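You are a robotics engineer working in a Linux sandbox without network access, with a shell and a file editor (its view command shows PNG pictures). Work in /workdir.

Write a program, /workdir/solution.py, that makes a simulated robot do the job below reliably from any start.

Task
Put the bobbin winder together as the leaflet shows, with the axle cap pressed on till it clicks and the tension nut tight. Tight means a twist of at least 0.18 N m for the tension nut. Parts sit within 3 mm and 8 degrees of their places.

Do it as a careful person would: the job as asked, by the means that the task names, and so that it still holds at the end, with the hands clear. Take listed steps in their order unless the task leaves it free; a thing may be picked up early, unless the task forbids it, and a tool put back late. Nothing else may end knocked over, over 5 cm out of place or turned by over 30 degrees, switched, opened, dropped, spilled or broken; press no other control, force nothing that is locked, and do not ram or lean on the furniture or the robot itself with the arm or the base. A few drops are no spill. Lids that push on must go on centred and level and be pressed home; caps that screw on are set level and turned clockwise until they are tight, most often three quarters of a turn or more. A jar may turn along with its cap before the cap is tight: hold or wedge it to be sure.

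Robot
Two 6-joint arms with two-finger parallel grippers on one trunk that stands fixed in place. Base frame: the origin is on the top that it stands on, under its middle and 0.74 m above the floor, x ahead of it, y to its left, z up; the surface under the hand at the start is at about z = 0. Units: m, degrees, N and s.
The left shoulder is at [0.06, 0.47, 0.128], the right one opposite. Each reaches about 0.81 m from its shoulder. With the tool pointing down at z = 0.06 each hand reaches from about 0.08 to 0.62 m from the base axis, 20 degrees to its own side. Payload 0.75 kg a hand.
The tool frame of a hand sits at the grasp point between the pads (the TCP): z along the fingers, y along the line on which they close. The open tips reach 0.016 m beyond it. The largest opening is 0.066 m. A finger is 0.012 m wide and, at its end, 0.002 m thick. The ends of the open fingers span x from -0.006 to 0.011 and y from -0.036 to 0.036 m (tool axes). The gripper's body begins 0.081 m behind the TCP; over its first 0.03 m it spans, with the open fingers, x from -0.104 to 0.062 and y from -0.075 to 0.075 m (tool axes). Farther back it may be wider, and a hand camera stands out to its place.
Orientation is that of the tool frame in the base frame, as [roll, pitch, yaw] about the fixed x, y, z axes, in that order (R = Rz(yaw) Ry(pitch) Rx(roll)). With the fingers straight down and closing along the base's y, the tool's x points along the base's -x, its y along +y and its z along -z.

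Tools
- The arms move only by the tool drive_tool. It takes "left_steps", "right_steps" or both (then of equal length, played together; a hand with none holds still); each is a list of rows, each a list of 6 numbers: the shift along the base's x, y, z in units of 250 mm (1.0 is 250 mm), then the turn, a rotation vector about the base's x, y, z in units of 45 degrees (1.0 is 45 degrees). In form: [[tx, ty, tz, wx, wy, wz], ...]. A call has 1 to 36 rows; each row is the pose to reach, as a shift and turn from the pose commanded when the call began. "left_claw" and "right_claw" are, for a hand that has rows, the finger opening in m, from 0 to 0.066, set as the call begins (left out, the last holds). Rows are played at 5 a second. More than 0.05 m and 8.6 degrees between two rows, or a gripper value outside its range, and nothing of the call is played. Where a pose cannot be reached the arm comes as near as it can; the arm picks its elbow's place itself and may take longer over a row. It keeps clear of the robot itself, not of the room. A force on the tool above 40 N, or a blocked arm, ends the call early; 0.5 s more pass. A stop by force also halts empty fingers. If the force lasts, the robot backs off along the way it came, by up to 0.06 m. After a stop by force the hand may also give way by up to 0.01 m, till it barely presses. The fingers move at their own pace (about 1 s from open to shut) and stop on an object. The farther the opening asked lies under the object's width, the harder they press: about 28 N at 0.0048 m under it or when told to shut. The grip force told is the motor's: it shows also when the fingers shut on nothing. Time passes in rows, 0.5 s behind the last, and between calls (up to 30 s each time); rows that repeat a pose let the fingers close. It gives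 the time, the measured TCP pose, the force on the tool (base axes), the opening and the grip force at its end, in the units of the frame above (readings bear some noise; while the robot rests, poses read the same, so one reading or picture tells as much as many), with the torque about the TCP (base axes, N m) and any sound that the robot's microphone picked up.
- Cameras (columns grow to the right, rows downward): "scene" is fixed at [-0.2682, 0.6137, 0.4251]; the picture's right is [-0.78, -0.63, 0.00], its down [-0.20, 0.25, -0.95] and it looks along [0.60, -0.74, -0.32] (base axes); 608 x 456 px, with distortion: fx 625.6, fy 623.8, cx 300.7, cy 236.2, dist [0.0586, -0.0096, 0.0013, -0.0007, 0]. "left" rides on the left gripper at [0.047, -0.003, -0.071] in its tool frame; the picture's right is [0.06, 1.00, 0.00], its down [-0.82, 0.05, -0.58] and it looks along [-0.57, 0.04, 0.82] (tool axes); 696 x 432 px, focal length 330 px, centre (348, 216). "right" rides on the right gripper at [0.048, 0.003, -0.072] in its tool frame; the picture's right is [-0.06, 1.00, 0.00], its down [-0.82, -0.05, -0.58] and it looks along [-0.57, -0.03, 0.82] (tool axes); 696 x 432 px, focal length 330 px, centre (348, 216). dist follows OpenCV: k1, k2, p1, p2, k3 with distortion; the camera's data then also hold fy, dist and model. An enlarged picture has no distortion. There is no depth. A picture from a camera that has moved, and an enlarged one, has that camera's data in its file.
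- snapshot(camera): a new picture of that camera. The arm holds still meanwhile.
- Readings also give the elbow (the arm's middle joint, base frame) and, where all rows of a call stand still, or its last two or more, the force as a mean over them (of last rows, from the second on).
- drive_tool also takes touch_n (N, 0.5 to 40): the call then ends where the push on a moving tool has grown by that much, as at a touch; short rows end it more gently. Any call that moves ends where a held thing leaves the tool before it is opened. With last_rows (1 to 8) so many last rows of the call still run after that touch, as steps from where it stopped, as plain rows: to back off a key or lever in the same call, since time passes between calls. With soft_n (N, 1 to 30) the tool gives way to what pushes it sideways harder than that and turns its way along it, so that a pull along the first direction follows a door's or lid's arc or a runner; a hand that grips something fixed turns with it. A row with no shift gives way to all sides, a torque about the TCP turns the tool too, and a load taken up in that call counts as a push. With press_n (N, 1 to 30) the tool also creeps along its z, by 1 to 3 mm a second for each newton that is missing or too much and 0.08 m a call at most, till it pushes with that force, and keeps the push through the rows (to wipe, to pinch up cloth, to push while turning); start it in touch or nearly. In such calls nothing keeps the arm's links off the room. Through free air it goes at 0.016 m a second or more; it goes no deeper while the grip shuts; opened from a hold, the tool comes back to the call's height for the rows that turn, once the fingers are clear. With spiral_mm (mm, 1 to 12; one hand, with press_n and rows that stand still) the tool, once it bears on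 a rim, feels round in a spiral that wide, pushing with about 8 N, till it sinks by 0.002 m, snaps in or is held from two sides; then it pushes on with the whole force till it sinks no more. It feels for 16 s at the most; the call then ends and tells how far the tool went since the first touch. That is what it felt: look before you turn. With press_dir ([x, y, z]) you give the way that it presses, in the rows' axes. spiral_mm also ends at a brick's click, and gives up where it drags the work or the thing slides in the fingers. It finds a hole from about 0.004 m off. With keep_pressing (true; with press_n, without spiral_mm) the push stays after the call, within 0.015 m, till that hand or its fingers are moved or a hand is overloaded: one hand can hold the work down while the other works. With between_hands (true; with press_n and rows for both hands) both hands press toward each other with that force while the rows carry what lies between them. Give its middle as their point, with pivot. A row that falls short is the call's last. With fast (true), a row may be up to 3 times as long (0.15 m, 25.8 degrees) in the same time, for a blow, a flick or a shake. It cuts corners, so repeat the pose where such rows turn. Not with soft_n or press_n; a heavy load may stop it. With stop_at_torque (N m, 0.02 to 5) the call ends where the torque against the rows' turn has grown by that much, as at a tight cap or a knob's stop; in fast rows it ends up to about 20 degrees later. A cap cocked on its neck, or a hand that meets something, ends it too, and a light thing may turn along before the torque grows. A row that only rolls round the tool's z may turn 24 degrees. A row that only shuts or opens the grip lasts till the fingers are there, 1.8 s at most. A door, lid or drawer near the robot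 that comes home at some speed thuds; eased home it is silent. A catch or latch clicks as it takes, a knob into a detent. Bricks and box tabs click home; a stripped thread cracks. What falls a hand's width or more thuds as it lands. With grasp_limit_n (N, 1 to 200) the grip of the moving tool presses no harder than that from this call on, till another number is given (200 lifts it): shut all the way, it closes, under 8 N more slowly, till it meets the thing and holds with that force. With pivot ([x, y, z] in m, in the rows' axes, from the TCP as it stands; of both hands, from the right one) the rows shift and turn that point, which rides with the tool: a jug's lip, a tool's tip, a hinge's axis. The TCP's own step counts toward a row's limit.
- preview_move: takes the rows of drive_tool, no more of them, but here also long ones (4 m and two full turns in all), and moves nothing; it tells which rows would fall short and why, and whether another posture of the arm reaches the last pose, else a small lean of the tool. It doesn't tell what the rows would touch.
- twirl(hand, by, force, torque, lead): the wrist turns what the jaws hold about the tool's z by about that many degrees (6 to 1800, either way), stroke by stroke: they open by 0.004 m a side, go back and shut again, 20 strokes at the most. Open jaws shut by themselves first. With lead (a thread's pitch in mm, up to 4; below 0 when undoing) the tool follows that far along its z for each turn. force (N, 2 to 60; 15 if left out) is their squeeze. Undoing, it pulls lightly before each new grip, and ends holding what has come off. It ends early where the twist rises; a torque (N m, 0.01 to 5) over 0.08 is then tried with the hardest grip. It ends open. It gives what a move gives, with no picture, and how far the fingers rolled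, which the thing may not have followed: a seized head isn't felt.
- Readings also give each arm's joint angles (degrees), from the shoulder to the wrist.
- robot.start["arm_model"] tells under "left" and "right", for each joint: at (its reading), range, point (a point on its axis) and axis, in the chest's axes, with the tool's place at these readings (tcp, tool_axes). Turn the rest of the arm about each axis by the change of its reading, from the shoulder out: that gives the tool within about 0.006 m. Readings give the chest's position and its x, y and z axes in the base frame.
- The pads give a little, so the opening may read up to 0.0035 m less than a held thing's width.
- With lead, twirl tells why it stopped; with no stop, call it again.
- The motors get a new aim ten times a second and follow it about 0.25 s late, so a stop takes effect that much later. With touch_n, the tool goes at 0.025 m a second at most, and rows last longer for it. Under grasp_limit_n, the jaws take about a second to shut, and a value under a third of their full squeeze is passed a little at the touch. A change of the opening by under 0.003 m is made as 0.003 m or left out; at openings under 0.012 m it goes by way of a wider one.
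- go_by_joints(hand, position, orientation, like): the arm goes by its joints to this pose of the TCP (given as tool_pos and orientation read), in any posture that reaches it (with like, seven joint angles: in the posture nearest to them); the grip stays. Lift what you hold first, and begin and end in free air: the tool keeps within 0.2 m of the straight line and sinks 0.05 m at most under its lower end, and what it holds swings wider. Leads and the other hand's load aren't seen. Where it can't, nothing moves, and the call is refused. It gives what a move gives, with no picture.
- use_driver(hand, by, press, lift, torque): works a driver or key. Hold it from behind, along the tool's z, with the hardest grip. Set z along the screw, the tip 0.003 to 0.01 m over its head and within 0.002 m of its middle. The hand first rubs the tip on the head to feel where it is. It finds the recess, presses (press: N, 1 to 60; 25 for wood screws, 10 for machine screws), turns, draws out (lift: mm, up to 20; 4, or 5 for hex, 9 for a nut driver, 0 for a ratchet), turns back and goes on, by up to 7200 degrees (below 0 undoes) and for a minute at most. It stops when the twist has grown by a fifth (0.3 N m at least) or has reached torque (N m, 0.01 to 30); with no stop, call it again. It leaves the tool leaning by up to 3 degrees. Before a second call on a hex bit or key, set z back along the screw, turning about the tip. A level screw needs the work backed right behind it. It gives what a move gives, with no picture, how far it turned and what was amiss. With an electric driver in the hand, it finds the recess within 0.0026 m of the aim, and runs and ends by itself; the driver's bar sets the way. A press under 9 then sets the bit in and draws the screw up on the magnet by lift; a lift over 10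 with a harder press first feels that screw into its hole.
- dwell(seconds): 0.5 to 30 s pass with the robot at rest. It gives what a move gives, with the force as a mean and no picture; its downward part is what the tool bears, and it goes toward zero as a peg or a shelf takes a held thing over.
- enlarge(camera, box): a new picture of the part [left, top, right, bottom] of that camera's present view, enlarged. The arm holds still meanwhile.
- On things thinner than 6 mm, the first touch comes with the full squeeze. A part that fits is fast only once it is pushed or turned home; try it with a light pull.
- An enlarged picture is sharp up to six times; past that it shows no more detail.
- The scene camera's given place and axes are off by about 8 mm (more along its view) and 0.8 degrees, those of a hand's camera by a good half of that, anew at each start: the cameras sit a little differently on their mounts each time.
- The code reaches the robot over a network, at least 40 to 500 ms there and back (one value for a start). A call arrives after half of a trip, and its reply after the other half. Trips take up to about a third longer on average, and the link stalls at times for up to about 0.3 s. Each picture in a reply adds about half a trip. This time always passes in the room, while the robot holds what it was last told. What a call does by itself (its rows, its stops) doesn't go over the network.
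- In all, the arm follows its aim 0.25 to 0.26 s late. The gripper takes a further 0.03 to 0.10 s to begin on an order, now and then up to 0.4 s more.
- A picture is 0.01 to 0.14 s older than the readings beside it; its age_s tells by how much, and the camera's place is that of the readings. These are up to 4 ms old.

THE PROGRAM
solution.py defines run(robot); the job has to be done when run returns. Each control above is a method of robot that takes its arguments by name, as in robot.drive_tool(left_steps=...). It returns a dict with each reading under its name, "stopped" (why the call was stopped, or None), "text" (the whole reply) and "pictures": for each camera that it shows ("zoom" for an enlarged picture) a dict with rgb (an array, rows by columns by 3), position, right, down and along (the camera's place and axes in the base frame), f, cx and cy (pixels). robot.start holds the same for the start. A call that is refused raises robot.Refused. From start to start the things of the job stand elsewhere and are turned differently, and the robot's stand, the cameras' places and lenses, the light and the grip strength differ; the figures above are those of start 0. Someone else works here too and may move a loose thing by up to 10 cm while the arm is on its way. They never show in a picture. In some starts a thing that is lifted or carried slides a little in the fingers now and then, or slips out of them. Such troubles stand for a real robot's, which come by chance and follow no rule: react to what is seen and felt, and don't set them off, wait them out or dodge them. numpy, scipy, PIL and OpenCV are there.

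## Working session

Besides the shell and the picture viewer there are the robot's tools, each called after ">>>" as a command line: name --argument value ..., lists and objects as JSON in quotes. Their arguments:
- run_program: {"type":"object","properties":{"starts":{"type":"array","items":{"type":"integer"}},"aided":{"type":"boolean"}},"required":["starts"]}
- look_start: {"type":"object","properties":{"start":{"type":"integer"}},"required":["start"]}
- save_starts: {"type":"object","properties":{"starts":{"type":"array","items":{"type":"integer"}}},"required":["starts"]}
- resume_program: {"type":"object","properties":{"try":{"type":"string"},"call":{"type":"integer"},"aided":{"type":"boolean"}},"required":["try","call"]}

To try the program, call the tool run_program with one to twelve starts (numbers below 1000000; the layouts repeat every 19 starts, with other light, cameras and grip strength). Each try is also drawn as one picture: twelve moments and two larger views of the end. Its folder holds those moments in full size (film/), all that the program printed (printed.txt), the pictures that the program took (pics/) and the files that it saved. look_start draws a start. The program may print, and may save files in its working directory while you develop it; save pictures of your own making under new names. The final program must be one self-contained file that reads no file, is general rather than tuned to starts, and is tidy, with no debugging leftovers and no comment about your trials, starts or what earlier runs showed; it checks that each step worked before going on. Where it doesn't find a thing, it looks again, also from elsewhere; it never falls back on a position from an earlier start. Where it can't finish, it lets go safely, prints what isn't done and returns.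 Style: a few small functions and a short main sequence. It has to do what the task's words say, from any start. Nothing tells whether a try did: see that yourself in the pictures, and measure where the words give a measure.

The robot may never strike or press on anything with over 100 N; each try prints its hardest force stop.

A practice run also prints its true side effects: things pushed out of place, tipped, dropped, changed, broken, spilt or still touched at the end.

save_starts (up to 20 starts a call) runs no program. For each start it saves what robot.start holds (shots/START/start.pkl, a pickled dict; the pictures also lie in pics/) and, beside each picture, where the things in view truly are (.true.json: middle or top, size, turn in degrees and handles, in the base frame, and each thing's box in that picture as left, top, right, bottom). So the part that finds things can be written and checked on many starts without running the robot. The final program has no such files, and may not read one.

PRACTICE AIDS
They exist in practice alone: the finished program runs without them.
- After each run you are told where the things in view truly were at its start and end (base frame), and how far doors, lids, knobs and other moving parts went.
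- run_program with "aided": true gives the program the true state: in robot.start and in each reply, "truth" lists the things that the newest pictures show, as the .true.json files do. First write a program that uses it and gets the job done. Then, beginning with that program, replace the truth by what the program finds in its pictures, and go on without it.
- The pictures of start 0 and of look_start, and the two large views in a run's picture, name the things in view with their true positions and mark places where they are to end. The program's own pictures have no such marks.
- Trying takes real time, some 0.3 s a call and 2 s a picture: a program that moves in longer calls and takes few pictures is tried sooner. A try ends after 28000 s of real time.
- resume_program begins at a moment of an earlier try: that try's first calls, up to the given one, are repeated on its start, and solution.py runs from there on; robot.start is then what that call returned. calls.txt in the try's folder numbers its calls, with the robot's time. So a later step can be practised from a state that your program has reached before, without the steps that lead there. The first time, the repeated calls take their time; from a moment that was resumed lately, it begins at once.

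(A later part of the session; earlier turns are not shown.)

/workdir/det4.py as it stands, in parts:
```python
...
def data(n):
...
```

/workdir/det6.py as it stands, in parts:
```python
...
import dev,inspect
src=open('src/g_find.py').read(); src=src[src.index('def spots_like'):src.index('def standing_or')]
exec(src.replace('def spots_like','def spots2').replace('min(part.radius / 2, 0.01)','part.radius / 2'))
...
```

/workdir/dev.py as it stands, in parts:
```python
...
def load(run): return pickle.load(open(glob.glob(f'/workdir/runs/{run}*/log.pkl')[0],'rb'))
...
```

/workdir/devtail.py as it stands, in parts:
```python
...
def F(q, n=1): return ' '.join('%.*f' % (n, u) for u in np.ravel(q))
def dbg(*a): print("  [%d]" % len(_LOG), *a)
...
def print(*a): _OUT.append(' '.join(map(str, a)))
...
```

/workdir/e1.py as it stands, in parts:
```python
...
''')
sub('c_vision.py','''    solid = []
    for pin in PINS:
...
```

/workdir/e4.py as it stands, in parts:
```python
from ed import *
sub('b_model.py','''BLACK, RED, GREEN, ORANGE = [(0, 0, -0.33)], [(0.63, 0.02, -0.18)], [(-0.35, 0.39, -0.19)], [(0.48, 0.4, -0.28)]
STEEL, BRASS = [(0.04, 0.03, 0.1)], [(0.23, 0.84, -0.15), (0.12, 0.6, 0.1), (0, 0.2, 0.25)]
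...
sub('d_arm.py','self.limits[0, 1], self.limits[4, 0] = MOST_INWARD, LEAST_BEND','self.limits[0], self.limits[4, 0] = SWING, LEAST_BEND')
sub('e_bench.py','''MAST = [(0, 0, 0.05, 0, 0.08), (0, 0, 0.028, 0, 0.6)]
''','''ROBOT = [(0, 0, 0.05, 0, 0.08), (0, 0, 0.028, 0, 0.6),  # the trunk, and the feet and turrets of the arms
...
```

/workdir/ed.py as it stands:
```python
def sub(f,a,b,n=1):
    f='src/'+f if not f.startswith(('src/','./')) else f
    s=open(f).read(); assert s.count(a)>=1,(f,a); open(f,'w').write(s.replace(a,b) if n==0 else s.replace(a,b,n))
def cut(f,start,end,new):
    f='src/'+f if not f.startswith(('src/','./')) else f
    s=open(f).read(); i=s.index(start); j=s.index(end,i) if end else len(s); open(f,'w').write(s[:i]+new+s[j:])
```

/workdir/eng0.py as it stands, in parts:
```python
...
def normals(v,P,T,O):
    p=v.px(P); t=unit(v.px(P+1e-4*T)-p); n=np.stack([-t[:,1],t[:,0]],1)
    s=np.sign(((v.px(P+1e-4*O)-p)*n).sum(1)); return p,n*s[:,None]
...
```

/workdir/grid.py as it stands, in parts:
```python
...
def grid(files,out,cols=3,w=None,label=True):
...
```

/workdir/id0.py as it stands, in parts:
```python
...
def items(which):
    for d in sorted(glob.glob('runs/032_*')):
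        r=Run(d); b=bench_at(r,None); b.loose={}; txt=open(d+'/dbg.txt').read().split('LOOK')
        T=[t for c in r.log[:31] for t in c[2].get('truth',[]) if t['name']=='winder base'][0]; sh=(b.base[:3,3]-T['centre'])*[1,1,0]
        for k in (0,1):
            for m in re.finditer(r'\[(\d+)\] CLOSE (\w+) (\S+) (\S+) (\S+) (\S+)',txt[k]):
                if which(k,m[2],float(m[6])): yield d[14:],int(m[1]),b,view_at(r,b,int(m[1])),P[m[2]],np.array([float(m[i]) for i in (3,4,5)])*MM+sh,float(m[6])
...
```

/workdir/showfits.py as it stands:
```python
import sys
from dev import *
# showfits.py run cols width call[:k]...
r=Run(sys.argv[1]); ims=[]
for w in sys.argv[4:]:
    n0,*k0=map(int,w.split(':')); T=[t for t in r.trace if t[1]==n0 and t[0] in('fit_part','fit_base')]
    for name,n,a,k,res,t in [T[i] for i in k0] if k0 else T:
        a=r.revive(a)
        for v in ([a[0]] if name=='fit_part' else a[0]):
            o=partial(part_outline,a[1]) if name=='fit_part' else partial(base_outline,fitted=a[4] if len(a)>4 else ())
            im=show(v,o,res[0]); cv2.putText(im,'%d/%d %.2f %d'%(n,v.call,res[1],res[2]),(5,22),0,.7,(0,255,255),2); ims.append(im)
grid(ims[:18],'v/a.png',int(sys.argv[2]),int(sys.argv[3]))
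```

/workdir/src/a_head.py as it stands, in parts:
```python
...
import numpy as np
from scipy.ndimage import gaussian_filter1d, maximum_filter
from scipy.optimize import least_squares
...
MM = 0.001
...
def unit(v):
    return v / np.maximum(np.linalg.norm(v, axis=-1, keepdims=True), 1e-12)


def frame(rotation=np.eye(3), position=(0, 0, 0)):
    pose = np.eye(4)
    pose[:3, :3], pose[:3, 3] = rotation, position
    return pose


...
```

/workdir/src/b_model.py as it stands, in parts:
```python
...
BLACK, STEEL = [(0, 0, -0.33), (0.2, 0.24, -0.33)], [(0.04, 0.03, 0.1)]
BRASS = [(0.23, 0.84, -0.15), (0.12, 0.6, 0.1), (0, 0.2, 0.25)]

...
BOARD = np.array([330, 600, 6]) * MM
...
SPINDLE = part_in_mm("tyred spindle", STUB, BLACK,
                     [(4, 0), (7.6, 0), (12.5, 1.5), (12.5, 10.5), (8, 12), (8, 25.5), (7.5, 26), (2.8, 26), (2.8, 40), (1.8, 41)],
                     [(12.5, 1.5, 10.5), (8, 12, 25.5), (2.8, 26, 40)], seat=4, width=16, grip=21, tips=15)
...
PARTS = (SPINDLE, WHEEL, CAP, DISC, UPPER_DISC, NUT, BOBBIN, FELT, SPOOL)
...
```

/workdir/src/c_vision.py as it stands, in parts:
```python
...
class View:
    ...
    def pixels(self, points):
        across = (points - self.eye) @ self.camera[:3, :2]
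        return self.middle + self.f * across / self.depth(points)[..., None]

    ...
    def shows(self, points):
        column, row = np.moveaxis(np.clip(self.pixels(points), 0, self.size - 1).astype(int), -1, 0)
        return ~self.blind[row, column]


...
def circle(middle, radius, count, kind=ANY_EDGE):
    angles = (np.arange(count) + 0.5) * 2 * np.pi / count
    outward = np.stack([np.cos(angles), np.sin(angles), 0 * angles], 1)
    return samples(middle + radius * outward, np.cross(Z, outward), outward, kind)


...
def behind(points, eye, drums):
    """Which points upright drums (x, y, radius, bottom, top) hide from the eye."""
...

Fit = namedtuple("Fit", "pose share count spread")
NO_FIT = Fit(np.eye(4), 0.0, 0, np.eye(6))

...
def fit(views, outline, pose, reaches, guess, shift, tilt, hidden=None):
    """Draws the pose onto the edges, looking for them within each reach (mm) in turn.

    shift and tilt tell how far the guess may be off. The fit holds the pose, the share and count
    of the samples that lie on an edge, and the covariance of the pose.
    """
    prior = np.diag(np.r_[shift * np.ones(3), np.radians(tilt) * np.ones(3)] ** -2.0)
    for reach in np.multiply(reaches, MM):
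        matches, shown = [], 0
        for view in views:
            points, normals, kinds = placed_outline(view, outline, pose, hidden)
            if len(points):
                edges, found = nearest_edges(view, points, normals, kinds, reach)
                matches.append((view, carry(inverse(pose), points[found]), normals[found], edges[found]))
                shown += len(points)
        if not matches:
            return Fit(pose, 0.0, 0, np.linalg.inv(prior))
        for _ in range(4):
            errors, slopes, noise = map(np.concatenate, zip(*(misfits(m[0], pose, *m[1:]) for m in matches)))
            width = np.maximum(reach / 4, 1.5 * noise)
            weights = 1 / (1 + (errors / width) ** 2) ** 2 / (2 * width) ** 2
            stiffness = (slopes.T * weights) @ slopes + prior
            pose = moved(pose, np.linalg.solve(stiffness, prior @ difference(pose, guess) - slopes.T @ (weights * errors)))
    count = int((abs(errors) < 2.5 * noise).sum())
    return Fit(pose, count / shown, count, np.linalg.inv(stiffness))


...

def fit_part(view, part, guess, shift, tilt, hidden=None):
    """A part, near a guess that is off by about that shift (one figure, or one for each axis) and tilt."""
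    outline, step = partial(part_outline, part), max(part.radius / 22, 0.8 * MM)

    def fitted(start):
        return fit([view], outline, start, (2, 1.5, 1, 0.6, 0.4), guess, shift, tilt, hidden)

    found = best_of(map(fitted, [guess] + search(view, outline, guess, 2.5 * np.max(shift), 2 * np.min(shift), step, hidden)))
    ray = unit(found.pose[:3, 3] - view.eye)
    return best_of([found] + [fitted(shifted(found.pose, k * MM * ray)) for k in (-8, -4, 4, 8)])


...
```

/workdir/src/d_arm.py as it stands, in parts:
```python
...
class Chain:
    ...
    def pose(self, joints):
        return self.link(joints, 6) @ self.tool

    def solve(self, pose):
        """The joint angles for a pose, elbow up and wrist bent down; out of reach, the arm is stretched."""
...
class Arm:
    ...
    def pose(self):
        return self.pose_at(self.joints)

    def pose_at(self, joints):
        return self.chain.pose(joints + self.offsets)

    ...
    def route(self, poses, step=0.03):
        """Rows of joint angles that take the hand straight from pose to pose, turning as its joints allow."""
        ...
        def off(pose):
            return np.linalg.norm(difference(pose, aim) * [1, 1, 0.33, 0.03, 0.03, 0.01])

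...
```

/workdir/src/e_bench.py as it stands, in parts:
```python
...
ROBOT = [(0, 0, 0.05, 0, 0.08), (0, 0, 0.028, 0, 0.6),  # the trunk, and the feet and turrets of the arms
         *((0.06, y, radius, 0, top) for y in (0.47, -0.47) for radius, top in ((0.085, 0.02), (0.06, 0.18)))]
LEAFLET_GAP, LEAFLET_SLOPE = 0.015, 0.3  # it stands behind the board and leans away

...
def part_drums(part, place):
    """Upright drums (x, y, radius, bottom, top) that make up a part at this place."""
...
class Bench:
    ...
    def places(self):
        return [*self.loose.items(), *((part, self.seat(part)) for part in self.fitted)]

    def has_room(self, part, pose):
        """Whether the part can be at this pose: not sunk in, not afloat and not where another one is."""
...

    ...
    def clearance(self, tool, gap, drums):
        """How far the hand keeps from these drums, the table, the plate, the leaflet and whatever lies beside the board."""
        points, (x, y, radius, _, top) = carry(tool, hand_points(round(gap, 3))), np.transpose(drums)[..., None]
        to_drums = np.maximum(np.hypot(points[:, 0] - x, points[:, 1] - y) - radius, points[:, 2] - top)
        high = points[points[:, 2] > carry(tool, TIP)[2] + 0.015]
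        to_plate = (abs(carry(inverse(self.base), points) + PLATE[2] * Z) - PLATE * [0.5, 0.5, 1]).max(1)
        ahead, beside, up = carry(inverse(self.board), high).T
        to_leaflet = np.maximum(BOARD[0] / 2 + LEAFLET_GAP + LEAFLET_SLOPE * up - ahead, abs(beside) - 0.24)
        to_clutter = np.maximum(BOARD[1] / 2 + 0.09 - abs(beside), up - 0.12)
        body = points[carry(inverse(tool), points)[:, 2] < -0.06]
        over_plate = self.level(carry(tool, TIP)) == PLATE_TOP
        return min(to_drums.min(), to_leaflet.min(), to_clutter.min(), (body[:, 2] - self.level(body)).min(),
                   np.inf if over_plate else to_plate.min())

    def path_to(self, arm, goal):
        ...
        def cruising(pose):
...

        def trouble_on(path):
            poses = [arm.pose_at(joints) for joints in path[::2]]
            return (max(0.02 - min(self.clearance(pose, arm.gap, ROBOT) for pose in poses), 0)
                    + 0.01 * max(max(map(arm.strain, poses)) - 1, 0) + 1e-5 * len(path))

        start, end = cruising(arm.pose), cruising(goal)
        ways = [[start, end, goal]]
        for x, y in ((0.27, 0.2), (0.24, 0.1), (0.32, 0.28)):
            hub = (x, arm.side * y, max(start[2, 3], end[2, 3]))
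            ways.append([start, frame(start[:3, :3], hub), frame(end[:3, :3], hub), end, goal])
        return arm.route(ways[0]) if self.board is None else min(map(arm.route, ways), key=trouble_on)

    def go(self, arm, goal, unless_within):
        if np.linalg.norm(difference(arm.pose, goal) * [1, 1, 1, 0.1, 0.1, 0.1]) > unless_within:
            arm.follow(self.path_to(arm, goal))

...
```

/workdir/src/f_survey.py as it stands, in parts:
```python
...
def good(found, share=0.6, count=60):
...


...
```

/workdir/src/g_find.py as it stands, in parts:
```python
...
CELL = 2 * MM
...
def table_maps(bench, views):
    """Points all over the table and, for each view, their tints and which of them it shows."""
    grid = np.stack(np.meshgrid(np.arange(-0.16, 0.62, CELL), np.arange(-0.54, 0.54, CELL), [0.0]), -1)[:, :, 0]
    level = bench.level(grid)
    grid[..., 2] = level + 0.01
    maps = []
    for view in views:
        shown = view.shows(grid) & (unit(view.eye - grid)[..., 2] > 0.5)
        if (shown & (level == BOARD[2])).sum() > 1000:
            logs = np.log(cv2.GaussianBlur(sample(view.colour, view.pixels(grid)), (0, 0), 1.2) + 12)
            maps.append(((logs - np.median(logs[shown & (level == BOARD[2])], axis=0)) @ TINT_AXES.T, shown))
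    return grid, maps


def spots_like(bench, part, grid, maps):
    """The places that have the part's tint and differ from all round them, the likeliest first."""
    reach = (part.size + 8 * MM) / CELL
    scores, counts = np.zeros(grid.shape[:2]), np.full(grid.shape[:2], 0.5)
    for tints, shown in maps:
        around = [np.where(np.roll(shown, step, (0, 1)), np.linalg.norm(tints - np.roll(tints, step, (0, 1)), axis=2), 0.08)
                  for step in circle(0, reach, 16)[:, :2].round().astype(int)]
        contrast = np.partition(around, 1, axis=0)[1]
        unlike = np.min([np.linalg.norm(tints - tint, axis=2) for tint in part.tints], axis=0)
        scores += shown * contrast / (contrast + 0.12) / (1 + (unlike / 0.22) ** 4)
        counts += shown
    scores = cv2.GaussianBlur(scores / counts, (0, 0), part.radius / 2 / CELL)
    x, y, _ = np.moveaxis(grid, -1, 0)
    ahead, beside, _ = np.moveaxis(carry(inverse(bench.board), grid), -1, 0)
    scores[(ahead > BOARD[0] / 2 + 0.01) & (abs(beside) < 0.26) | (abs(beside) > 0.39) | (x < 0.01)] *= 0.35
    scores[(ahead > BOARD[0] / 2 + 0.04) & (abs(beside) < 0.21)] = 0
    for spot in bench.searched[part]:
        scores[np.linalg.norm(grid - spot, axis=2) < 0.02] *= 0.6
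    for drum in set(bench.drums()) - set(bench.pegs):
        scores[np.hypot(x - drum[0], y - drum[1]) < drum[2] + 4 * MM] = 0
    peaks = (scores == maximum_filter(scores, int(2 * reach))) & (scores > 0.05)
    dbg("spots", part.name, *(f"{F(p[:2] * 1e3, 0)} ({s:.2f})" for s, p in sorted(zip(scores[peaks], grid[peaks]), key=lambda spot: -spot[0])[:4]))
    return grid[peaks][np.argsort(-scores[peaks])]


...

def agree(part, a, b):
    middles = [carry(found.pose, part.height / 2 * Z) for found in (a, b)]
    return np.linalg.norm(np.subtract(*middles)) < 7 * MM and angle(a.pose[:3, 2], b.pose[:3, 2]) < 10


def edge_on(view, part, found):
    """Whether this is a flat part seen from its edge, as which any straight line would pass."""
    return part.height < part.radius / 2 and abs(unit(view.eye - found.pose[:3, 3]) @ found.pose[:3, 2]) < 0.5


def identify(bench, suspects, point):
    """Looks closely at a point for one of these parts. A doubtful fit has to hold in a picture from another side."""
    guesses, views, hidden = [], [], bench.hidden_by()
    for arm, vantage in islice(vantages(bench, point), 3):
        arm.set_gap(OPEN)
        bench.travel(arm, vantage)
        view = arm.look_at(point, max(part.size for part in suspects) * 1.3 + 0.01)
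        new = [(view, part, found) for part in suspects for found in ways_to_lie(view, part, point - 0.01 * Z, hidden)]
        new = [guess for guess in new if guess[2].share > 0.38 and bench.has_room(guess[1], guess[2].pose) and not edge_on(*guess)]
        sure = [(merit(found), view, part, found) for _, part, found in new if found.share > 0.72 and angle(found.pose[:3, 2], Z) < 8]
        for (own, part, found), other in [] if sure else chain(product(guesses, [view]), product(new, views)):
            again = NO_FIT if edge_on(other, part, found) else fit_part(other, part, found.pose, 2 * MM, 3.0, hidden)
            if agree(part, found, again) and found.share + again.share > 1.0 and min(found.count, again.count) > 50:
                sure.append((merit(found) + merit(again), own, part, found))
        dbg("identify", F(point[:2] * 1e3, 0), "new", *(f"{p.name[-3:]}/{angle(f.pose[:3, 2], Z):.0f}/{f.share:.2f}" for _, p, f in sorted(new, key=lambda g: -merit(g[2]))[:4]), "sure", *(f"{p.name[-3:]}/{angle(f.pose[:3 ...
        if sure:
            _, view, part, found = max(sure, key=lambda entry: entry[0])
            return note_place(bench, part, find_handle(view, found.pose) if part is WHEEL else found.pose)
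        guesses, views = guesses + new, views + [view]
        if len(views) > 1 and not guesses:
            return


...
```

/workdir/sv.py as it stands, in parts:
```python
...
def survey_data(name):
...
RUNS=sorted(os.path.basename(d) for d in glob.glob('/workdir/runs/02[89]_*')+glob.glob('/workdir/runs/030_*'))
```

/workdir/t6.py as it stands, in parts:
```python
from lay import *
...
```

```bash
cd /workdir && python3 - <<'E'
from ed import *
sub('c_vision.py','''Fit = namedtuple("Fit", "pose share count spread")
NO_FIT = Fit(np.eye(4), 0.0, 0, np.eye(6))''','''Fit = namedtuple("Fit", "pose share least_share count spread")
NO_FIT = Fit(np.eye(4), 0.0, 0.0, 0, np.eye(6))''')
sub('c_vision.py','''    shift and tilt tell how far the guess may be off. The fit holds the pose, the share and count
    of the samples that lie on an edge, and the covariance of the pose.
''','''    shift and tilt tell how far the guess may be off. The fit holds the pose, the share of the samples
    that lie on an edge (in all, and in the direction with the fewest), their count and the pose's covariance.
''')
sub('c_vision.py','''        matches, shown = [], 0
''','''        matches, shown = [], 1e-6 * np.eye(2)
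''')
sub('c_vision.py','''                shown += len(points)
        if not matches:
            return Fit(pose, 0.0, 0, np.linalg.inv(prior))
''','''                shown += normals.T @ normals
        if not matches:
            return NO_FIT._replace(pose=pose)
''')
sub('c_vision.py','''    count = int((abs(errors) < 2.5 * noise).sum())
    return Fit(pose, count / shown, count, np.linalg.inv(stiffness))
''','''    on_edge = np.vstack([normals for _, _, normals, _ in matches])[abs(errors) < 2.5 * noise]
    least_share = np.linalg.eigvals(np.linalg.solve(shown, on_edge.T @ on_edge)).real.min()
    return Fit(pose, len(on_edge) / np.trace(shown), least_share, len(on_edge), np.linalg.inv(stiffness))
''')
cut('g_find.py','def edge_on(','def identify(','')
sub('g_find.py','''if guess[2].share > 0.38 and bench.has_room(guess[1], guess[2].pose) and not edge_on(*guess)]''','''if telling(guess[2]) and bench.has_room(guess[1], guess[2].pose)]''')
sub('g_find.py','''NO_FIT if edge_on(other, part, found) else fit_part(''','''fit_part(''')
sub('g_find.py','''if agree(part, found, again) and found.share + again.share > 1.0 and min(found.count, again.count) > 50:''','''if telling(again) and agree(part, found, again) and found.share + again.share > 0.95:''')
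sub('g_find.py','''def agree(part, a, b):''','''def telling(found):
    """Whether a fit has edges all round it, and not just along some straight lines."""
    return good(found, 0.38, 45) and found.least_share > 0.34


def agree(part, a, b):''')
sub('b_model.py','''BRASS = [(0.23, 0.84, -0.15), (0.12, 0.6, 0.1), (0, 0.2, 0.25)]''','''BRASS = [(0.23, 0.84, -0.15), (0.12, 0.6, 0.1), (0, 0.2, 0.25), (0.15, 0.42, -0.28)]''')
sub('g_find.py','''    maps = []
    for view in views:
        shown = view.shows(grid) & (unit(view.eye - grid)[..., 2] > 0.5)
''','''    known = [(x, y, radius + 2 * MM, 0, top) for part, place in bench.places() for x, y, radius, _, top in part_drums(part, place)]
    maps = []
    for view in views:
        shown = view.shows(grid) & (unit(view.eye - grid)[..., 2] > 0.5)
        shown[shown] = ~behind(grid[shown], view.eye, known)
''')
E
sed -i 's/res\[1\],res\[2\])/res[1],res[-2])/' showfits.py
python3 t15.py 037_start4 547 bobbin 315 -120 v/b1.png | sed -n 2p; python3 t15.py 037_start9 663 bobbin 290 -138 v/b2.png | sed -n 2p; python3 t15.py 037_start0 634 bobbin 289 -259 v/b3.png | sed -n 2p
python3 calls.py 037_start7 308 312 | cut -c1-175; grep -E "^\s+\[(28[4-9]|29.|30.|31[0-2])\]" runs/037_start7/dbg.txt | cut -c1-130 | tail -12; python3 calls.py 037_start9 710 713 | cut -c1-175;  grep -E "^\s+\[(70[5-9]|71[0-5])\]" runs/037_start9/dbg.txt | cut -c1-100; python3 calls.py 037_start4 751 758 | cut -c1-175
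```

```text
   320   -118     38   -362     36    362     98   -362    100    362    134    386    272   -358     48    -36    324   -362     10    -60
   286   -138     86   -358     26   -356    190   -372    118   -372    264   -358     90    358    436    278    128    380     38    -40
   288   -256     96   -362     54   -362    148   -394     22    -56    292   -332     62    -18     48    354    332   -410    288   -388
308 r 1 -0.3 -0.8 -1.5 | -0.1 0.2 -0.2 | p 313.5 -264.0 29.2 | j 53.2 21.8 107.8 -24.1 77.9 -4.0 | F -5 1 25 T -0.2 g 0.0363 
309 r 1 0.0 0.0 -0.0 | 0.0 0.0 -0.0 | p 313.5 -264.0 29.2 | j 53.2 21.8 107.8 -24.1 77.9 -4.0 | F -4 1 24 T -0.22 g 0.0363 
310 r 1 0.0 0.0 0.0 | 0.0 -0.0 -0.0 | p 313.5 -264.0 29.2 | j 53.2 21.8 107.8 -24.1 77.9 -4.0 | F -4 0 25 T -0.25 g 0.0363 
311 r 2 0.0 0.0 0.0 | 0.0 -0.0 0.0 | p 314.9 -263.9 32.3 | j 53.4 21.4 107.7 -24.6 78.1 -4.1 | F -3 -1 2 T 0.03 g 0.0149 
312 r 6 2.5 2.7 35.1 | 0.7 -0.5 0.2 | p 315.3 -263.1 60.7 | j 53.4 18.4 106.0 -24.3 82.5 -6.1 | F 0 0 -6 T -0.01 g 0.0175 
  [284] identify 300 -268 new dle/108/0.55 dle/110/0.48 dle/95/0.46 dle/95/0.46 sure dle/107/198 dle/108/196 dle/110/181
  [284] FOUND tyred spindle 308.8 -274.8 17.5 tilt 107.1
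  [284] PLAN tyred spindle None
  [284] PICK tyred spindle ('right', np.int64(345), -88, '14.4')
  [287] measure tyred spindle moved -0.3 2.0 2.4 tilt 109.9 share 0.54 130
  [289] measure tyred spindle moved -0.2 -0.0 -0.5 tilt 110.0 share 0.56 136
  [296] TROUBLE the right hand does not get to its place
  [299] PLAN tyred spindle None
  [299] PICK tyred spindle ('right', np.int64(345), -80, '16.1')
  [302] measure tyred spindle moved 0.6 0.0 -0.3 tilt 111.5 share 0.52 127
  [304] measure tyred spindle moved -0.3 0.2 -1.0 tilt 109.7 share 0.44 119
  [310] at grasp -0.3 0.2 4.6
710 enlarge 
711 l 2 -0.0 -0.4 -0.2 | -0.1 0.0 0.1 | p 486.1 341.9 110.6 | j 8.6 10.1 103.6 23.6 52.1 -64.1 | F -0 -0 2 T 0.0 g 0.0659 
712 l 26 45.8 -17.0 8.1 | -1.9 64.0 110.6 | p 517.7 304.5 162.0 | j 9.0 33.1 58.9 27.5 98.5 64.2 | F 2 1 3 T 0.37 g 0.065 
713 l 2 -0.0 0.0 -0.0 | 0.0 0.0 -0.0 | p 517.5 304.7 162.2 | j 9.0 33.1 58.9 27.6 98.6 64.1 | F 4 -1 2 T 0.1 g 0.0656 
  [707] identify 498 360 new sure
  [710] identify 512 278 new bin/69/0.44 sure
751 enlarge 
752 l 2 0.6 0.4 -0.7 | -0.0 0.0 0.1 | p 120.9 111.3 113.7 | j 70.4 -4.1 120.9 24.4 49.7 -58.9 | F -0 1 4 T 0.07 g 0.0406 
753 l 16 -47.8 -59.7 -37.5 | 4.2 23.3 -63.1 | p 74.9 50.8 77.8 | j 72.6 34.1 80.3 34.0 95.7 -109.1 | F 1 -2 3 T 0.06 g 0.0406 
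754 enlarge 
755 l 2 2.1 -1.3 2.2 | -0.5 -0.1 0.3 | p 75.5 50.1 75.8 | j 72.6 34.2 80.4 33.9 95.3 -109.2 | F 1 -3 1 T 0.04 g 0.0406 
756 l 2 -0.0 -0.1 0.0 | 0.0 0.0 -0.0 | p 75.4 50.4 75.9 | j 72.6 34.2 80.4 33.9 95.4 -109.2 | F 0 2 2 T -0.02 g 0.0506 
757 l 5 0.2 -2.3 58.5 | -1.1 -0.5 0.5 | p 75.9 49.5 122.0 | j 72.6 31.0 76.4 34.4 101.3 -104.8 | F -0 2 -4 T 0.02 g 0.0506 
758 l 16 264.5 249.9 185.5 | -13.5 -72.9 -2.4 | p 339.4 293.7 318.8 | j 44.9 -19.1 97.5 -21.6 80.2 -130.3 | F 2 -5 4 T 0.14 g 0.0506 
```

```bash
cd /workdir && cat det6.py | head -40; cat lay.py | head -30; python3 - <<'E'
import glob,json,numpy as np
seen={}
for f in sorted(glob.glob('/workdir/shots/*/**/*.true.json',recursive=True))+sorted(glob.glob('/workdir/pics/*.true.json')):
    T=json.load(open(f)); T=T if isinstance(T,list) else T.get('things',T)
    s=f.split('/')[3] if 'shots' in f else f
    for t in T:
        if 'leaflet' in t['name'] or 'board' in t['name']: seen.setdefault(s,{})[t['name'].split()[-1]]=t
for s,d in list(seen.items())[:22]:
    if len(d)==2: print(s,np.round(np.subtract(d['leaflet']['centre'],d['board']['centre']),3),d['leaflet']['size'],d['leaflet']['yaw'],d['board']['yaw'])
E
```

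```text
import sys; sys.argv=sys.argv[:2]
exec(open('det4.py').read().split('def variants')[0])
import dev,inspect
src=open('src/g_find.py').read(); src=src[src.index('def spots_like'):src.index('def standing_or')]
exec(src.replace('def spots_like','def spots2').replace('min(part.radius / 2, 0.01)','part.radius / 2'))
for n in ALL[int(sys.argv[1])::2]:
    b,views,C=data(n); g,maps=table_maps(b,views); o=''
    c=[c for k,c in C if k=='wheel'][0]
    for f in spots_like,spots2: o+=' %.0f'%(np.linalg.norm(f(b,WHEEL,g,maps)[0][:2]-c)*1e3)
    c=[c for k,c in C if k=='spindle'][0]; d=np.linalg.norm(spots_like(b,SPINDLE,g,maps)[:,:2]-c,axis=1)
    print(o.strip().replace(' ','>')+'/r%d'%d.argmin(),end=' ',flush=True)
from dev import *
import json
NAMES=dict(zip(('tyred spindle', 'crank wheel', 'axle cap', 'tension disc', 'tension disc2', 'tension nut', 'brass bobbin', 'spool felt', 'thread spool'),PARTS))
def layout(n):
    st=pickle.load(open(f'shots/{n}/start.pkl','rb')); T={}; D={}
    for c in ('scene','left','right'):
        th=json.load(open(f'shots/{n}/pics/000_{c}.true.json'))['things']
        for t in th:
            if t['name']=='bobbin winder board': T[t['name']]=t
        for t in th:
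            if t['name']=='tension disc': D[round(t['centre'][1],2)]=t
            else: T[t['name']]=t
    D=[D[k] for k in sorted(D)]; T['tension disc']=D[0]; T['tension disc2']=D[-1]
    if 'bobbin winder board' not in T: T['bobbin winder board']=dict(yaw=-90,centre=[D[0]['centre'][0],D[0]['centre'][1]-.18])
    b=Bench.__new__(Bench); b.arms=[]
    for name in('left','right'):
        a=Arm.__new__(Arm); a.name=name; a.side=1 if name=='left' else -1
        a.chain=Chain(st['arm_model'][name],frame(position=st['chest position'])); a.offsets=np.zeros(6); a.lag=np.zeros(6); a.clicked=False; a.mishaps=[]; a.note(st)
        a.lens=st['pictures'][name]; a.mount=a.told_mount=inverse(a.pose)@camera_pose(a.lens); b.arms.append(a)
    t=T['winder base']; R=turn(Z,t['yaw']); b.base=frame(R,(*t['centre'][:2],PLATE_TOP))
    t=T['bobbin winder board']; b.board=frame(turn(Z,t['yaw']+90),(*t['centre'][:2],0))
    b.loose={p:frame(turn(Z,T[k]['yaw']),(*T[k]['centre'][:2],T[k]['foot_top_z'][0])) for k,p in NAMES.items() if k in T}; b.fitted=[]
    return b,T
if __name__=='__main__':
  for n in range(19):
    b,T=layout(n); stud=carry(b.base,STUD.foot+0.046*Z)
    def st(p): return [a.strain(frame(pointing_down(90*a.side*-1),p)) for a in b.arms]
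    sh=[(np.hypot(x,y),x,y) for x in np.arange(-.08,.081,.005) for y in np.arange(-.08,.081,.005) if min(st(stud+[x,y,0]))<.6]
    print(n,len(b.loose),'base',F(b.base[:2,3]*1e3,0),F(heading(b.base[:3,0]),0),'stud',F(stud[:2]*1e3,0),'strain',F(st(stud),2),'shift',F(np.array(min(sh))*1e3,0))
0 [ 0.293 -0.013  0.124] [0.42, 0.193, 0.265] -88.0 -89.0
1 [0.282 0.    0.124] [0.42, 0.193, 0.265] -89.0 -90.0
10 [0.288 0.02  0.124] [0.42, 0.193, 0.265] -88.0 -90.0
11 [0.284 0.022 0.124] [0.42, 0.193, 0.265] -91.0 -90.0
12 [0.28  0.    0.124] [0.42, 0.193, 0.265] -90.0 -90.0
13 [0.288 0.012 0.124] [0.42, 0.193, 0.265] -89.0 -90.0
14 [0.28  0.    0.124] [0.42, 0.193, 0.265] -90.0 -90.0
15 [ 0.295 -0.061  0.124] [0.42, 0.193, 0.265] -89.0 -89.0
16 [0.28  0.    0.124] [0.42, 0.193, 0.265] -90.0 -90.0
17 [ 0.287 -0.024  0.124] [0.42, 0.193, 0.265] -89.0 -90.0
18 [0.284 0.006 0.124] [0.42, 0.193, 0.265] -89.0 -90.0
2 [0.281 0.06  0.124] [0.42, 0.193, 0.265] -91.0 -90.0
3 [0.285 0.005 0.124] [0.42, 0.193, 0.265] -92.0 -90.0
4 [0.286 0.063 0.124] [0.42, 0.193, 0.265] -90.0 -90.0
5 [ 0.286 -0.006  0.124] [0.42, 0.193, 0.265] -90.0 -90.0
6 [0.289 0.052 0.124] [0.42, 0.193, 0.265] -89.0 -90.0
7 [0.287 0.    0.124] [0.42, 0.193, 0.265] -89.0 -90.0
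8 [ 0.286 -0.001  0.124] [0.42, 0.193, 0.265] -90.0 -88.0
```

```bash
cd /workdir && python3 - <<'E'
from ed import *
sub('e_bench.py','''LEAFLET_GAP, LEAFLET_SLOPE = 0.015, 0.3  # it stands behind the board and leans away''','''LEAFLET_GAP, LEAFLET_SLOPE, LEAFLET_SIDE = 0.015, 0.3, 0.32  # it stands behind the board and leans away''')
sub('e_bench.py','''abs(beside) - 0.24)''','''abs(beside) - LEAFLET_SIDE)''')
sub('g_find.py','''    scores[(ahead > BOARD[0] / 2 + 0.01) & (abs(beside) < 0.26) | (abs(beside) > 0.39) | (x < 0.01)] *= 0.35
    scores[(ahead > BOARD[0] / 2 + 0.04) & (abs(beside) < 0.21)] = 0
''','''    scores[(ahead > BOARD[0] / 2 + 0.01) | (abs(beside) > 0.39) | (x < 0.01)] *= 0.35
    scores[ahead > BOARD[0] / 2 + 0.04] = 0
''')
cut('e_bench.py','''        def trouble_on(path):''','''    def go(self''','''        def trouble_on(path):
            poses = [arm.pose_at(joints) for joints in path[::2]]
            return (max(0.02 - min(self.clearance(pose, arm.gap, ROBOT) for pose in poses), 0)
                    + 0.01 * max(max(map(arm.strain, poses)) - 1, 0) + 1e-5 * len(path))

        start, end = cruising(arm.pose), cruising(goal)
        ways = [[start, end, goal]]
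        for x, y in ((0.27, 0.2), (0.24, 0.1), (0.32, 0.28)):
            hub = (x, arm.side * y, max(start[2, 3], end[2, 3]))
            ways.append([start, frame(start[:3, :3], hub), frame(end[:3, :3], hub), end, goal])
        dbg("path", *([F(min(map(trouble_on, map(arm.route, ways))) * 1e3)] if self.board is not None else []))
        return arm.route(ways[0]) if self.board is None else min(map(arm.route, ways), key=trouble_on)

''')
E
sed -i 's/b.fitted=\[\]$/b.fitted=[]; b.searched={p:[] for p in PARTS}/' lay.py; head -22 det4.py; (timeout 560 python3 t6.py 0 2 4 6 8 10 12 14 16 18 > v/t6a.txt &) ; timeout 560 python3 t6.py 1 3 5 7 9 11 13 15 17; sleep 15; cat v/t6a.txt
```

```text
from sv import *
import sys,time,re
ALL=RUNS+sorted(os.path.basename(d) for d in glob.glob('/workdir/runs/03[34]_*'))
def data(n):
    r,b,views,T=survey_data(n); views=views[:4]+views[7:11]
    if T:
        sh=b.base[:3,3]-T['winder base']['centre']; C=[(t['name'].split()[-1],(np.array(t['centre'])+sh)[:2]) for t in T.values()]
    elif n.endswith('83'): C=[(k,np.array(v)*1e-3) for k,v in dict(wheel=(363,-283),spindle=(77,-250),bobbin=(222,-242),disc=(292,178),felt=(367,178),spool=(416,-91),cap=(183,-94),nut=(447,-48)).items()]+[('disc',np.array([.292,.108]))]
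    else:
        C={}
        for l in open(r.dir+'/dbg.txt'):
            m=re.search(r'FOUND ([a-z ]+) (\S+) (\S+) \S+ tilt',l)
            if m: C.setdefault(m[1],(m[1].split()[-1],np.array([float(m[2]),float(m[3])])*1e-3))
        C=list(C.values())
    return b,views,C
def variants(part,tints,ring,contrast):
    out=[]
    un=np.min([np.linalg.norm(tints-t,axis=2) for t in part.tints],axis=0)
    out.append(contrast/(contrast+.12)/(1+(un/.22)**4))
    um=np.min([np.linalg.norm(tints-t-m*(ring-t)*[1,1,0],axis=2) for t in part.tints for m in(0,.45)],axis=0)
    out.append(contrast/(contrast+.12)/(1+(um/.22)**4))
    k=.6*np.linalg.norm(part.tints[0])
1 | spi r12 0.6| whe r0 0.1| cap r-34 5.6 Pr0 0.0| dis l0 0.1| dis l0 0.1 Sl0 308| bob r0 0.0| fel l0 0.0| spo r12 0.4 t 3
3 | spi r0 0.3| whe r0 0.0| cap r12 0.5 Pr0 0.0| dis l0 0.0| dis l0 0.0| nut l12 0.4 Sr0 315| bob r0 0.0| fel l0 0.0| spo l0 0.3 t 3
5 | spi r12 0.4| whe r0 0.0| cap r12 0.8 Pr0 0.0| dis l24 1.5| dis l24 1.5| nut l24 1.5 Sr0 315| bob r0 0.0| fel r-44 5.5| spo r12 0.6 t 4
7 | spi r12 1.3| whe r0 0.0| cap r0 0.3 Pr0 0.0| dis l0 0.0| dis l0 0.0| nut r34 5.5 Sl0 315| bob r0 0.0| fel l0 0.0| spo r0 0.1 t 3
9 | spi r34 3.3| whe r12 1.0| cap r24 1.5 Pl0 0.0| dis l0 0.2| dis l0 0.3| nut l12 0.4 Sl0 308| bob r12 0.4| fel l12 0.4| spo r12 1.2 t 3
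11 | spi r12 1.1| whe r0 0.1| cap r34 3.3 Pr0 0.0| dis l0 0.0| dis l0 0.0| nut l12 0.4 Sl0 315| bob r0 0.2| fel l0 0.0| spo l0 0.0 t 3
13 | spi r12 0.4| whe r12 0.5| cap r34 3.1 Pr12 0.8| dis l0 0.0| dis l0 0.0| nut l0 0.0 Sl0 308| bob r0 0.0| fel l0 0.2| spo l12 0.5 t 3
15 | spi r12 0.7| whe r12 0.6| cap r12 0.4 Pl0 0.0| dis l0 0.0| dis l0 0.0| nut l24 1.6 Sl0 308| bob r12 0.4| fel l0 0.0| spo l0 0.2 t 3
17 | spi r0 0.2| whe r0 0.1| cap r0 0.4 Pr0 0.0| dis l0 0.0| dis l0 0.0| nut l0 0.0 Sl0 315| bob r0 0.0| fel l0 0.0| spo r0 0.3 t 3
0 | spi r0 0.0| whe r12 0.4| cap r12 0.4 Pl0 0.4| dis l0 0.2| dis l0 0.2| nut l24 1.5 Sr0 315| bob r0 0.0| fel l12 0.4| spo r12 0.8 t 3
2 | spi r24 1.6| whe r0 0.0| cap r24 1.4 Pr0 0.0| dis l12 1.3| dis l24 1.5| nut l24 1.5 Sr0 308| bob r0 0.0| fel l-34 5.0| spo r24 1.7 t 4
4 | spi l24 1.7| whe r0 0.1| cap r34 3.1 Pr0 0.0| dis l0 0.0| dis l0 0.0| nut l0 0.0 Sl0 315| bob r0 0.2| fel l0 0.0| spo l12 0.5 t 3
6 | spi r12 0.5| whe r0 0.0| cap r24 1.4 Pr0 0.0| dis l0 0.2| dis l0 0.2| nut l12 0.6 Sl0 308| bob r0 0.0| fel l0 0.0| spo r0 0.2 t 3
8 | spi r12 0.6| whe r12 0.9| cap r24 1.5 Pl12 1.0| dis l0 0.1| dis l0 0.0| nut l34 3.0 Sl0 308| bob r0 0.4| fel l0 0.0| spo l0 0.0 t 3
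10 | spi r12 0.4| whe r0 0.0| cap r24 1.5 Pl0 0.0| dis l-24 1.9| dis l24 1.6| nut l24 1.5 Sl26 98| bob r12 0.4| fel l12 0.5| spo l12 0.7 t 3
12 | spi r12 0.4| whe r0 0.3| cap r24 1.9 Pl0 0.0| dis l0 0.0| dis l0 0.0| nut l0 0.0 Sl0 315| bob r12 0.4| fel l12 0.4| spo l12 0.6 t 3
14 | spi r24 1.5| whe r-34 10.9| cap l0 0.0 Pl0 0.0| dis l-24 1.8| dis l24 1.6| nut r12 0.7 Sr-20 128| bob r24 1.5| fel l12 0.4| spo l12 0.5 t 4
16 | whe r0 0.1| cap r12 0.4 Pr0 0.0| dis l12 0.4| dis l0 0.4| nut l24 2.5 Sr0 315| fel l12 0.4| spo l12 0.4 t 3
18 | spi r0 0.1| whe r0 0.1| cap r24 1.5 Pr0 0.0| dis l0 0.0| dis l0 0.0| nut l12 0.5 Sl0 308| bob r0 0.1| fel l0 0.0| spo l0 0.1 t 3
```

```bash
cd /workdir && cat > det7.py <<'E'
import sys
exec(open('det4.py').read().split('def variants')[0])
ALL=RUNS+sorted(os.path.basename(d) for d in glob.glob('/workdir/runs/03[3-9]_*')+glob.glob('/workdir/runs/04*') if not os.path.basename(d).startswith('036'))
ALL=[n for n in ALL if n not in('035_start97',)]
hist={}
for n in ALL[int(sys.argv[1])::2]:
    try: b,views,C=data(n)
    except Exception as e: print(n,'skip'); continue
    b.pegs=[]; g,maps=table_maps(b,views); o=''; C=list(C)
    for part in sorted(PARTS,key=lambda p:-p.size):
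        key=part.name.split()[-1]; cs=[c for k,c in C if k==key]
        if not cs: continue
        s=spots_like(b,part,g,maps); d=np.array([np.linalg.norm(s[:,:2]-c,axis=1) for c in cs]) if len(s) else np.ones((1,1))
        near=(d<part.radius+.012).any(0); rank=near.argmax() if near.any() else 99
        c=cs[d[:,min(rank,d.shape[1]-1)].argmin()]; C=[(k,x) for k,x in C if x is not c]
        b.loose[part]=frame(position=(*c,.006)); hist.setdefault(key,[]).append(rank)
        if rank>2: o+=f' {key}:{rank}'
    if o: print(n,o,flush=True)
for k,v in hist.items(): print(k,np.bincount(np.minimum(v,8)))
E
(timeout 570 python3 det7.py 0 > v/d0.txt 2>&1 &); timeout 570 python3 det7.py 1; sleep 20; cat v/d0.txt
```

```text
033_start57  spindle:5
wheel [33]
spool [33]
spindle [ 4 28  0  0  0  1]
felt [33]
disc [65  1]
nut [24  9]
cap [33]
bobbin [33]
028_start19  spindle:99
035_start95  spindle:99
wheel [33]
spool [33]
spindle [10 20  1  0  0  0  0  0  2]
felt [33]
disc [65  1]
nut [26  7]
cap [33]
bobbin [32  0  1]
```

```bash
cd /workdir && grep -E "spots tyred|identify|FOUND tyred" runs/035_start95/dbg.txt | sed -n '3,13p' | cut -c1-140; python3 t11.py 035_start95 30 spindle 268 -295 2>&1 | cut -c1-260 | head -4; python3 - <<'E'
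import sys; sys.argv=['x']
from sv import *
ims=[]
for name in('035_start95','028_start19'):
    r,b,views,T=survey_data(name); pt=np.array([.268,-.295,.015])
    for v in views[7:11]:
        im=np.ascontiguousarray(v.rgb[...,::-1]); cv2.circle(im,tuple(v.pixels(pt).astype(int)),30,(0,255,255),1); ims.append(im)
grid(ims,'v/a.png',4,450)
E
```

```text
  [37] spots tyred spindle 134 -240 (0.51) 294 -330 (0.31) 332 -414 (0.28) 52 16 (0.27)
  [40] identify 134 -240 new cap/1/0.98 sure cap/1/135
  [43] identify 294 -330 new dle/31/0.39 sure
  [46] identify 294 -330 new sure
  [50] identify 294 -330 new dle/145/0.40 sure
  [54] identify 332 -414 new sure
  [57] identify 332 -414 new sure
  [62] identify 52 16 new sure
  [66] identify 12 -54 new sure
  [69] identify 290 -392 new dle/71/0.43 dle/114/0.38 sure
  [73] identify 290 -392 new sure
Traceback (most recent call last):
  File "/workdir/t11.py", line 8, in <module>
    g,m=table_maps(b,views); s=spots_like(b,P,g,m); print(F(s[:10,:2]*1e3,0))
        ~~~~~~~~~~^^^^^^^^^
```

View /workdir/v/a.png

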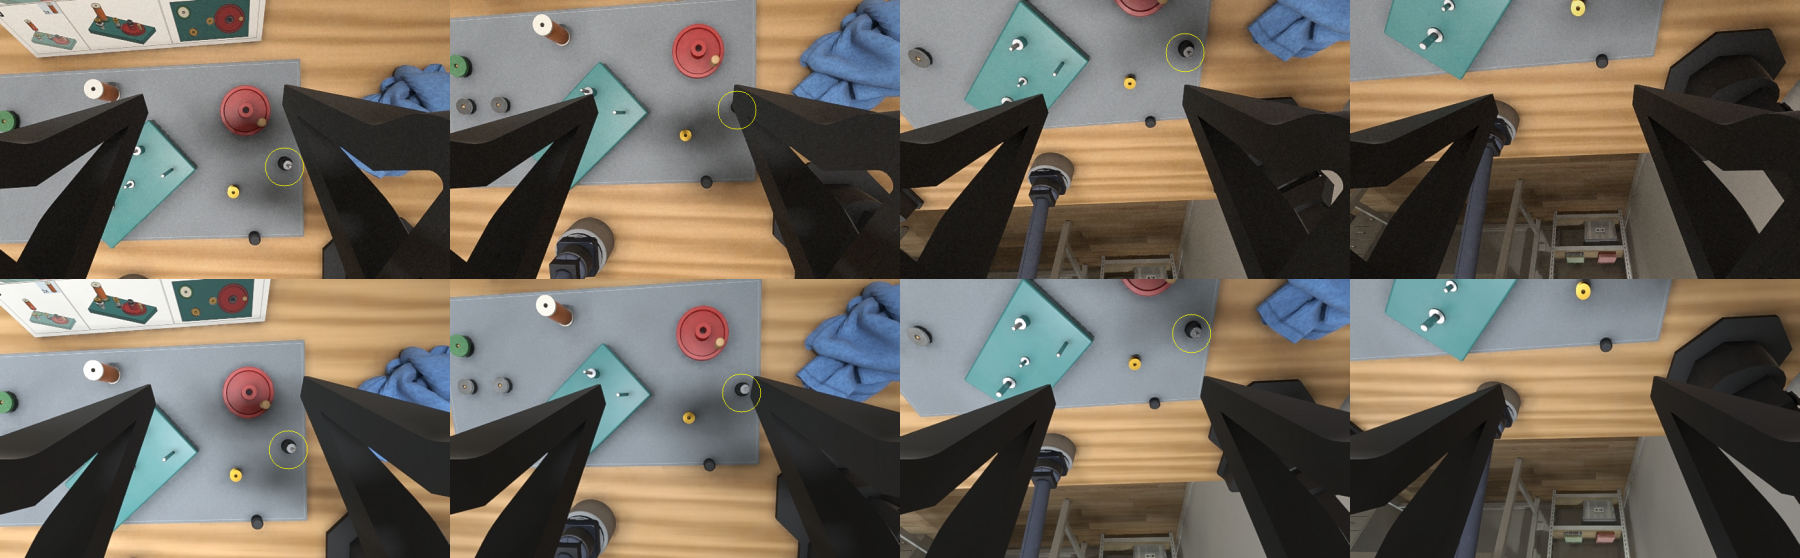

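```bash
cd /workdir && python3 t11.py 035_start95 30 spindle 268 -295 2>&1 | tail -3; python3 - <<'E'
from sv import *
ims=[]
for name in('035_start95','028_start19'):
    r,b,views,T=survey_data(name)
    for v in (views[1],views[8]):
        im=np.ascontiguousarray(v.rgb[...,::-1]); c,_=cv2.findContours((~v.blind).astype(np.uint8),cv2.RETR_LIST,cv2.CHAIN_APPROX_NONE); cv2.drawContours(im,c,-1,(0,255,255),1); ims.append(im)
grid(ims,'v/a.png',2,696)
E
```

```text
  File "<string>", line 871, in level
  File "<string>", line 36, in inverse
TypeError: 'NoneType' object is not subscriptable
```

View /workdir/v/a.png

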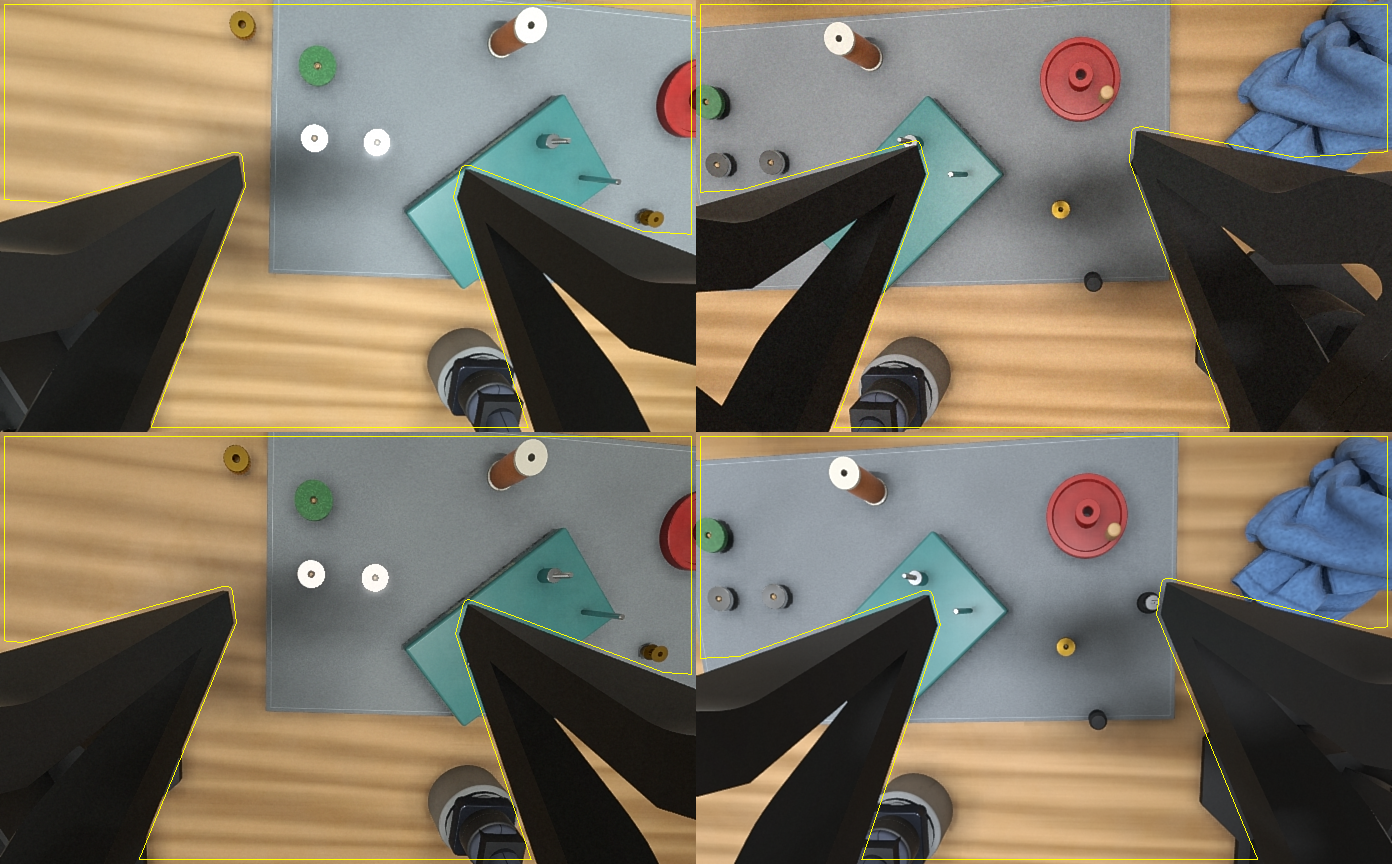

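```bash
cd /workdir && python3 - <<'E'
from ed import *
sub('g_find.py','''        shown = view.shows(grid) & (unit(view.eye - grid)[..., 2] > 0.5)
''','''        shown = binary_erosion(view.shows(grid), iterations=2) & (unit(view.eye - grid)[..., 2] > 0.5)
''')
sub('a_head.py','from scipy.ndimage import gaussian_filter1d','from scipy.ndimage import binary_erosion, gaussian_filter1d')
E
(timeout 570 python3 det7.py 0 > v/d0.txt 2>&1 &); timeout 570 python3 det7.py 1; sleep 20; cat v/d0.txt
```

```text
033_start57  spindle:6
wheel [33]
spool [33]
spindle [ 6 26  0  0  0  0  1]
felt [33]
disc [65  1]
nut [25  8]
cap [33]
bobbin [33]
028_start19  spindle:99
035_start95  spindle:99
wheel [33]
spool [33]
spindle [ 9 21  1  0  0  0  0  0  2]
felt [33]
disc [65  1]
nut [22 11]
cap [33]
bobbin [32  0  1]
```

```bash
cd /workdir && python3 - <<'E'
from sv import *
r,b,views,T=survey_data('028_start19'); views=views[:4]+views[7:11]; b.pegs=[]
g,m=table_maps(b,views); P=SPINDLE; s=spots_like(b,P,g,m); print(F(s[:8,:2]*1e3,0))
reach=(P.size+8*MM)/CELL
for q in [np.array([.268,-.295]),np.array([.268,-.300]),np.array([.262,-.295]),*s[1:4]]:
    i=np.unravel_index(np.linalg.norm(g[...,:2]-q[:2],axis=2).argmin(),g.shape[:2]); o=F(q[:2]*1e3,0)+':'
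    for tints,shown in m:
        if shown[i]:
            ar=[np.linalg.norm(tints[i]-tints[i[0]-a,i[1]-c]) if shown[i[0]-a,i[1]-c] else .08 for a,c in circle(0,reach,16)[:,:2].round().astype(int)]
            o+=' [%.2f %.2f %.2f c%.2f]'%(*tints[i],sorted(ar)[1])
    print(o)
ims=[]
for tints,shown in m[4:]:
    im=np.clip(128+200*tints[...,2:]*[1,1,1],0,255).astype(np.uint8); im[~shown]=(80,0,0)
    for q in s[1:6]:
        i=np.unravel_index(np.linalg.norm(g[...,:2]-q[:2],axis=2).argmin(),g.shape[:2]); cv2.circle(im,(int(i[1]),int(i[0])),8,(0,255,255),1)
    ims.append(np.ascontiguousarray(im.transpose(1,0,2)[::-1,::-1][80:330,280:]))
grid(ims,'v/a.png',4,400)
E
```

```text
   136   -240    332   -414     56      6    346   -262     16    -52    294   -330    102   -366    290   -392
   268   -295: [0.01 -0.01 -0.03 c0.10] [0.01 0.01 -0.23 c0.03] [0.03 0.01 -0.19 c0.05]
   268   -300: [0.01 0.00 -0.04 c0.10] [0.01 0.00 -0.15 c0.05] [0.03 0.01 -0.20 c0.05]
   262   -295: [-0.00 -0.01 -0.24 c0.02] [-0.01 -0.01 -0.40 c0.08] [0.01 0.00 -0.23 c0.04]
   332   -414: [0.21 0.26 -0.26 c0.20]
    56      6: [0.15 0.16 -0.31 c0.08] [0.17 0.18 -0.32 c0.11] [0.15 0.17 -0.33 c0.07] [0.15 0.16 -0.34 c0.08] [0.16 0.18 -0.26 c0.06]
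   346   -262: [0.17 0.19 -0.31 c0.27] [0.29 0.03 -0.17 c0.23]
```

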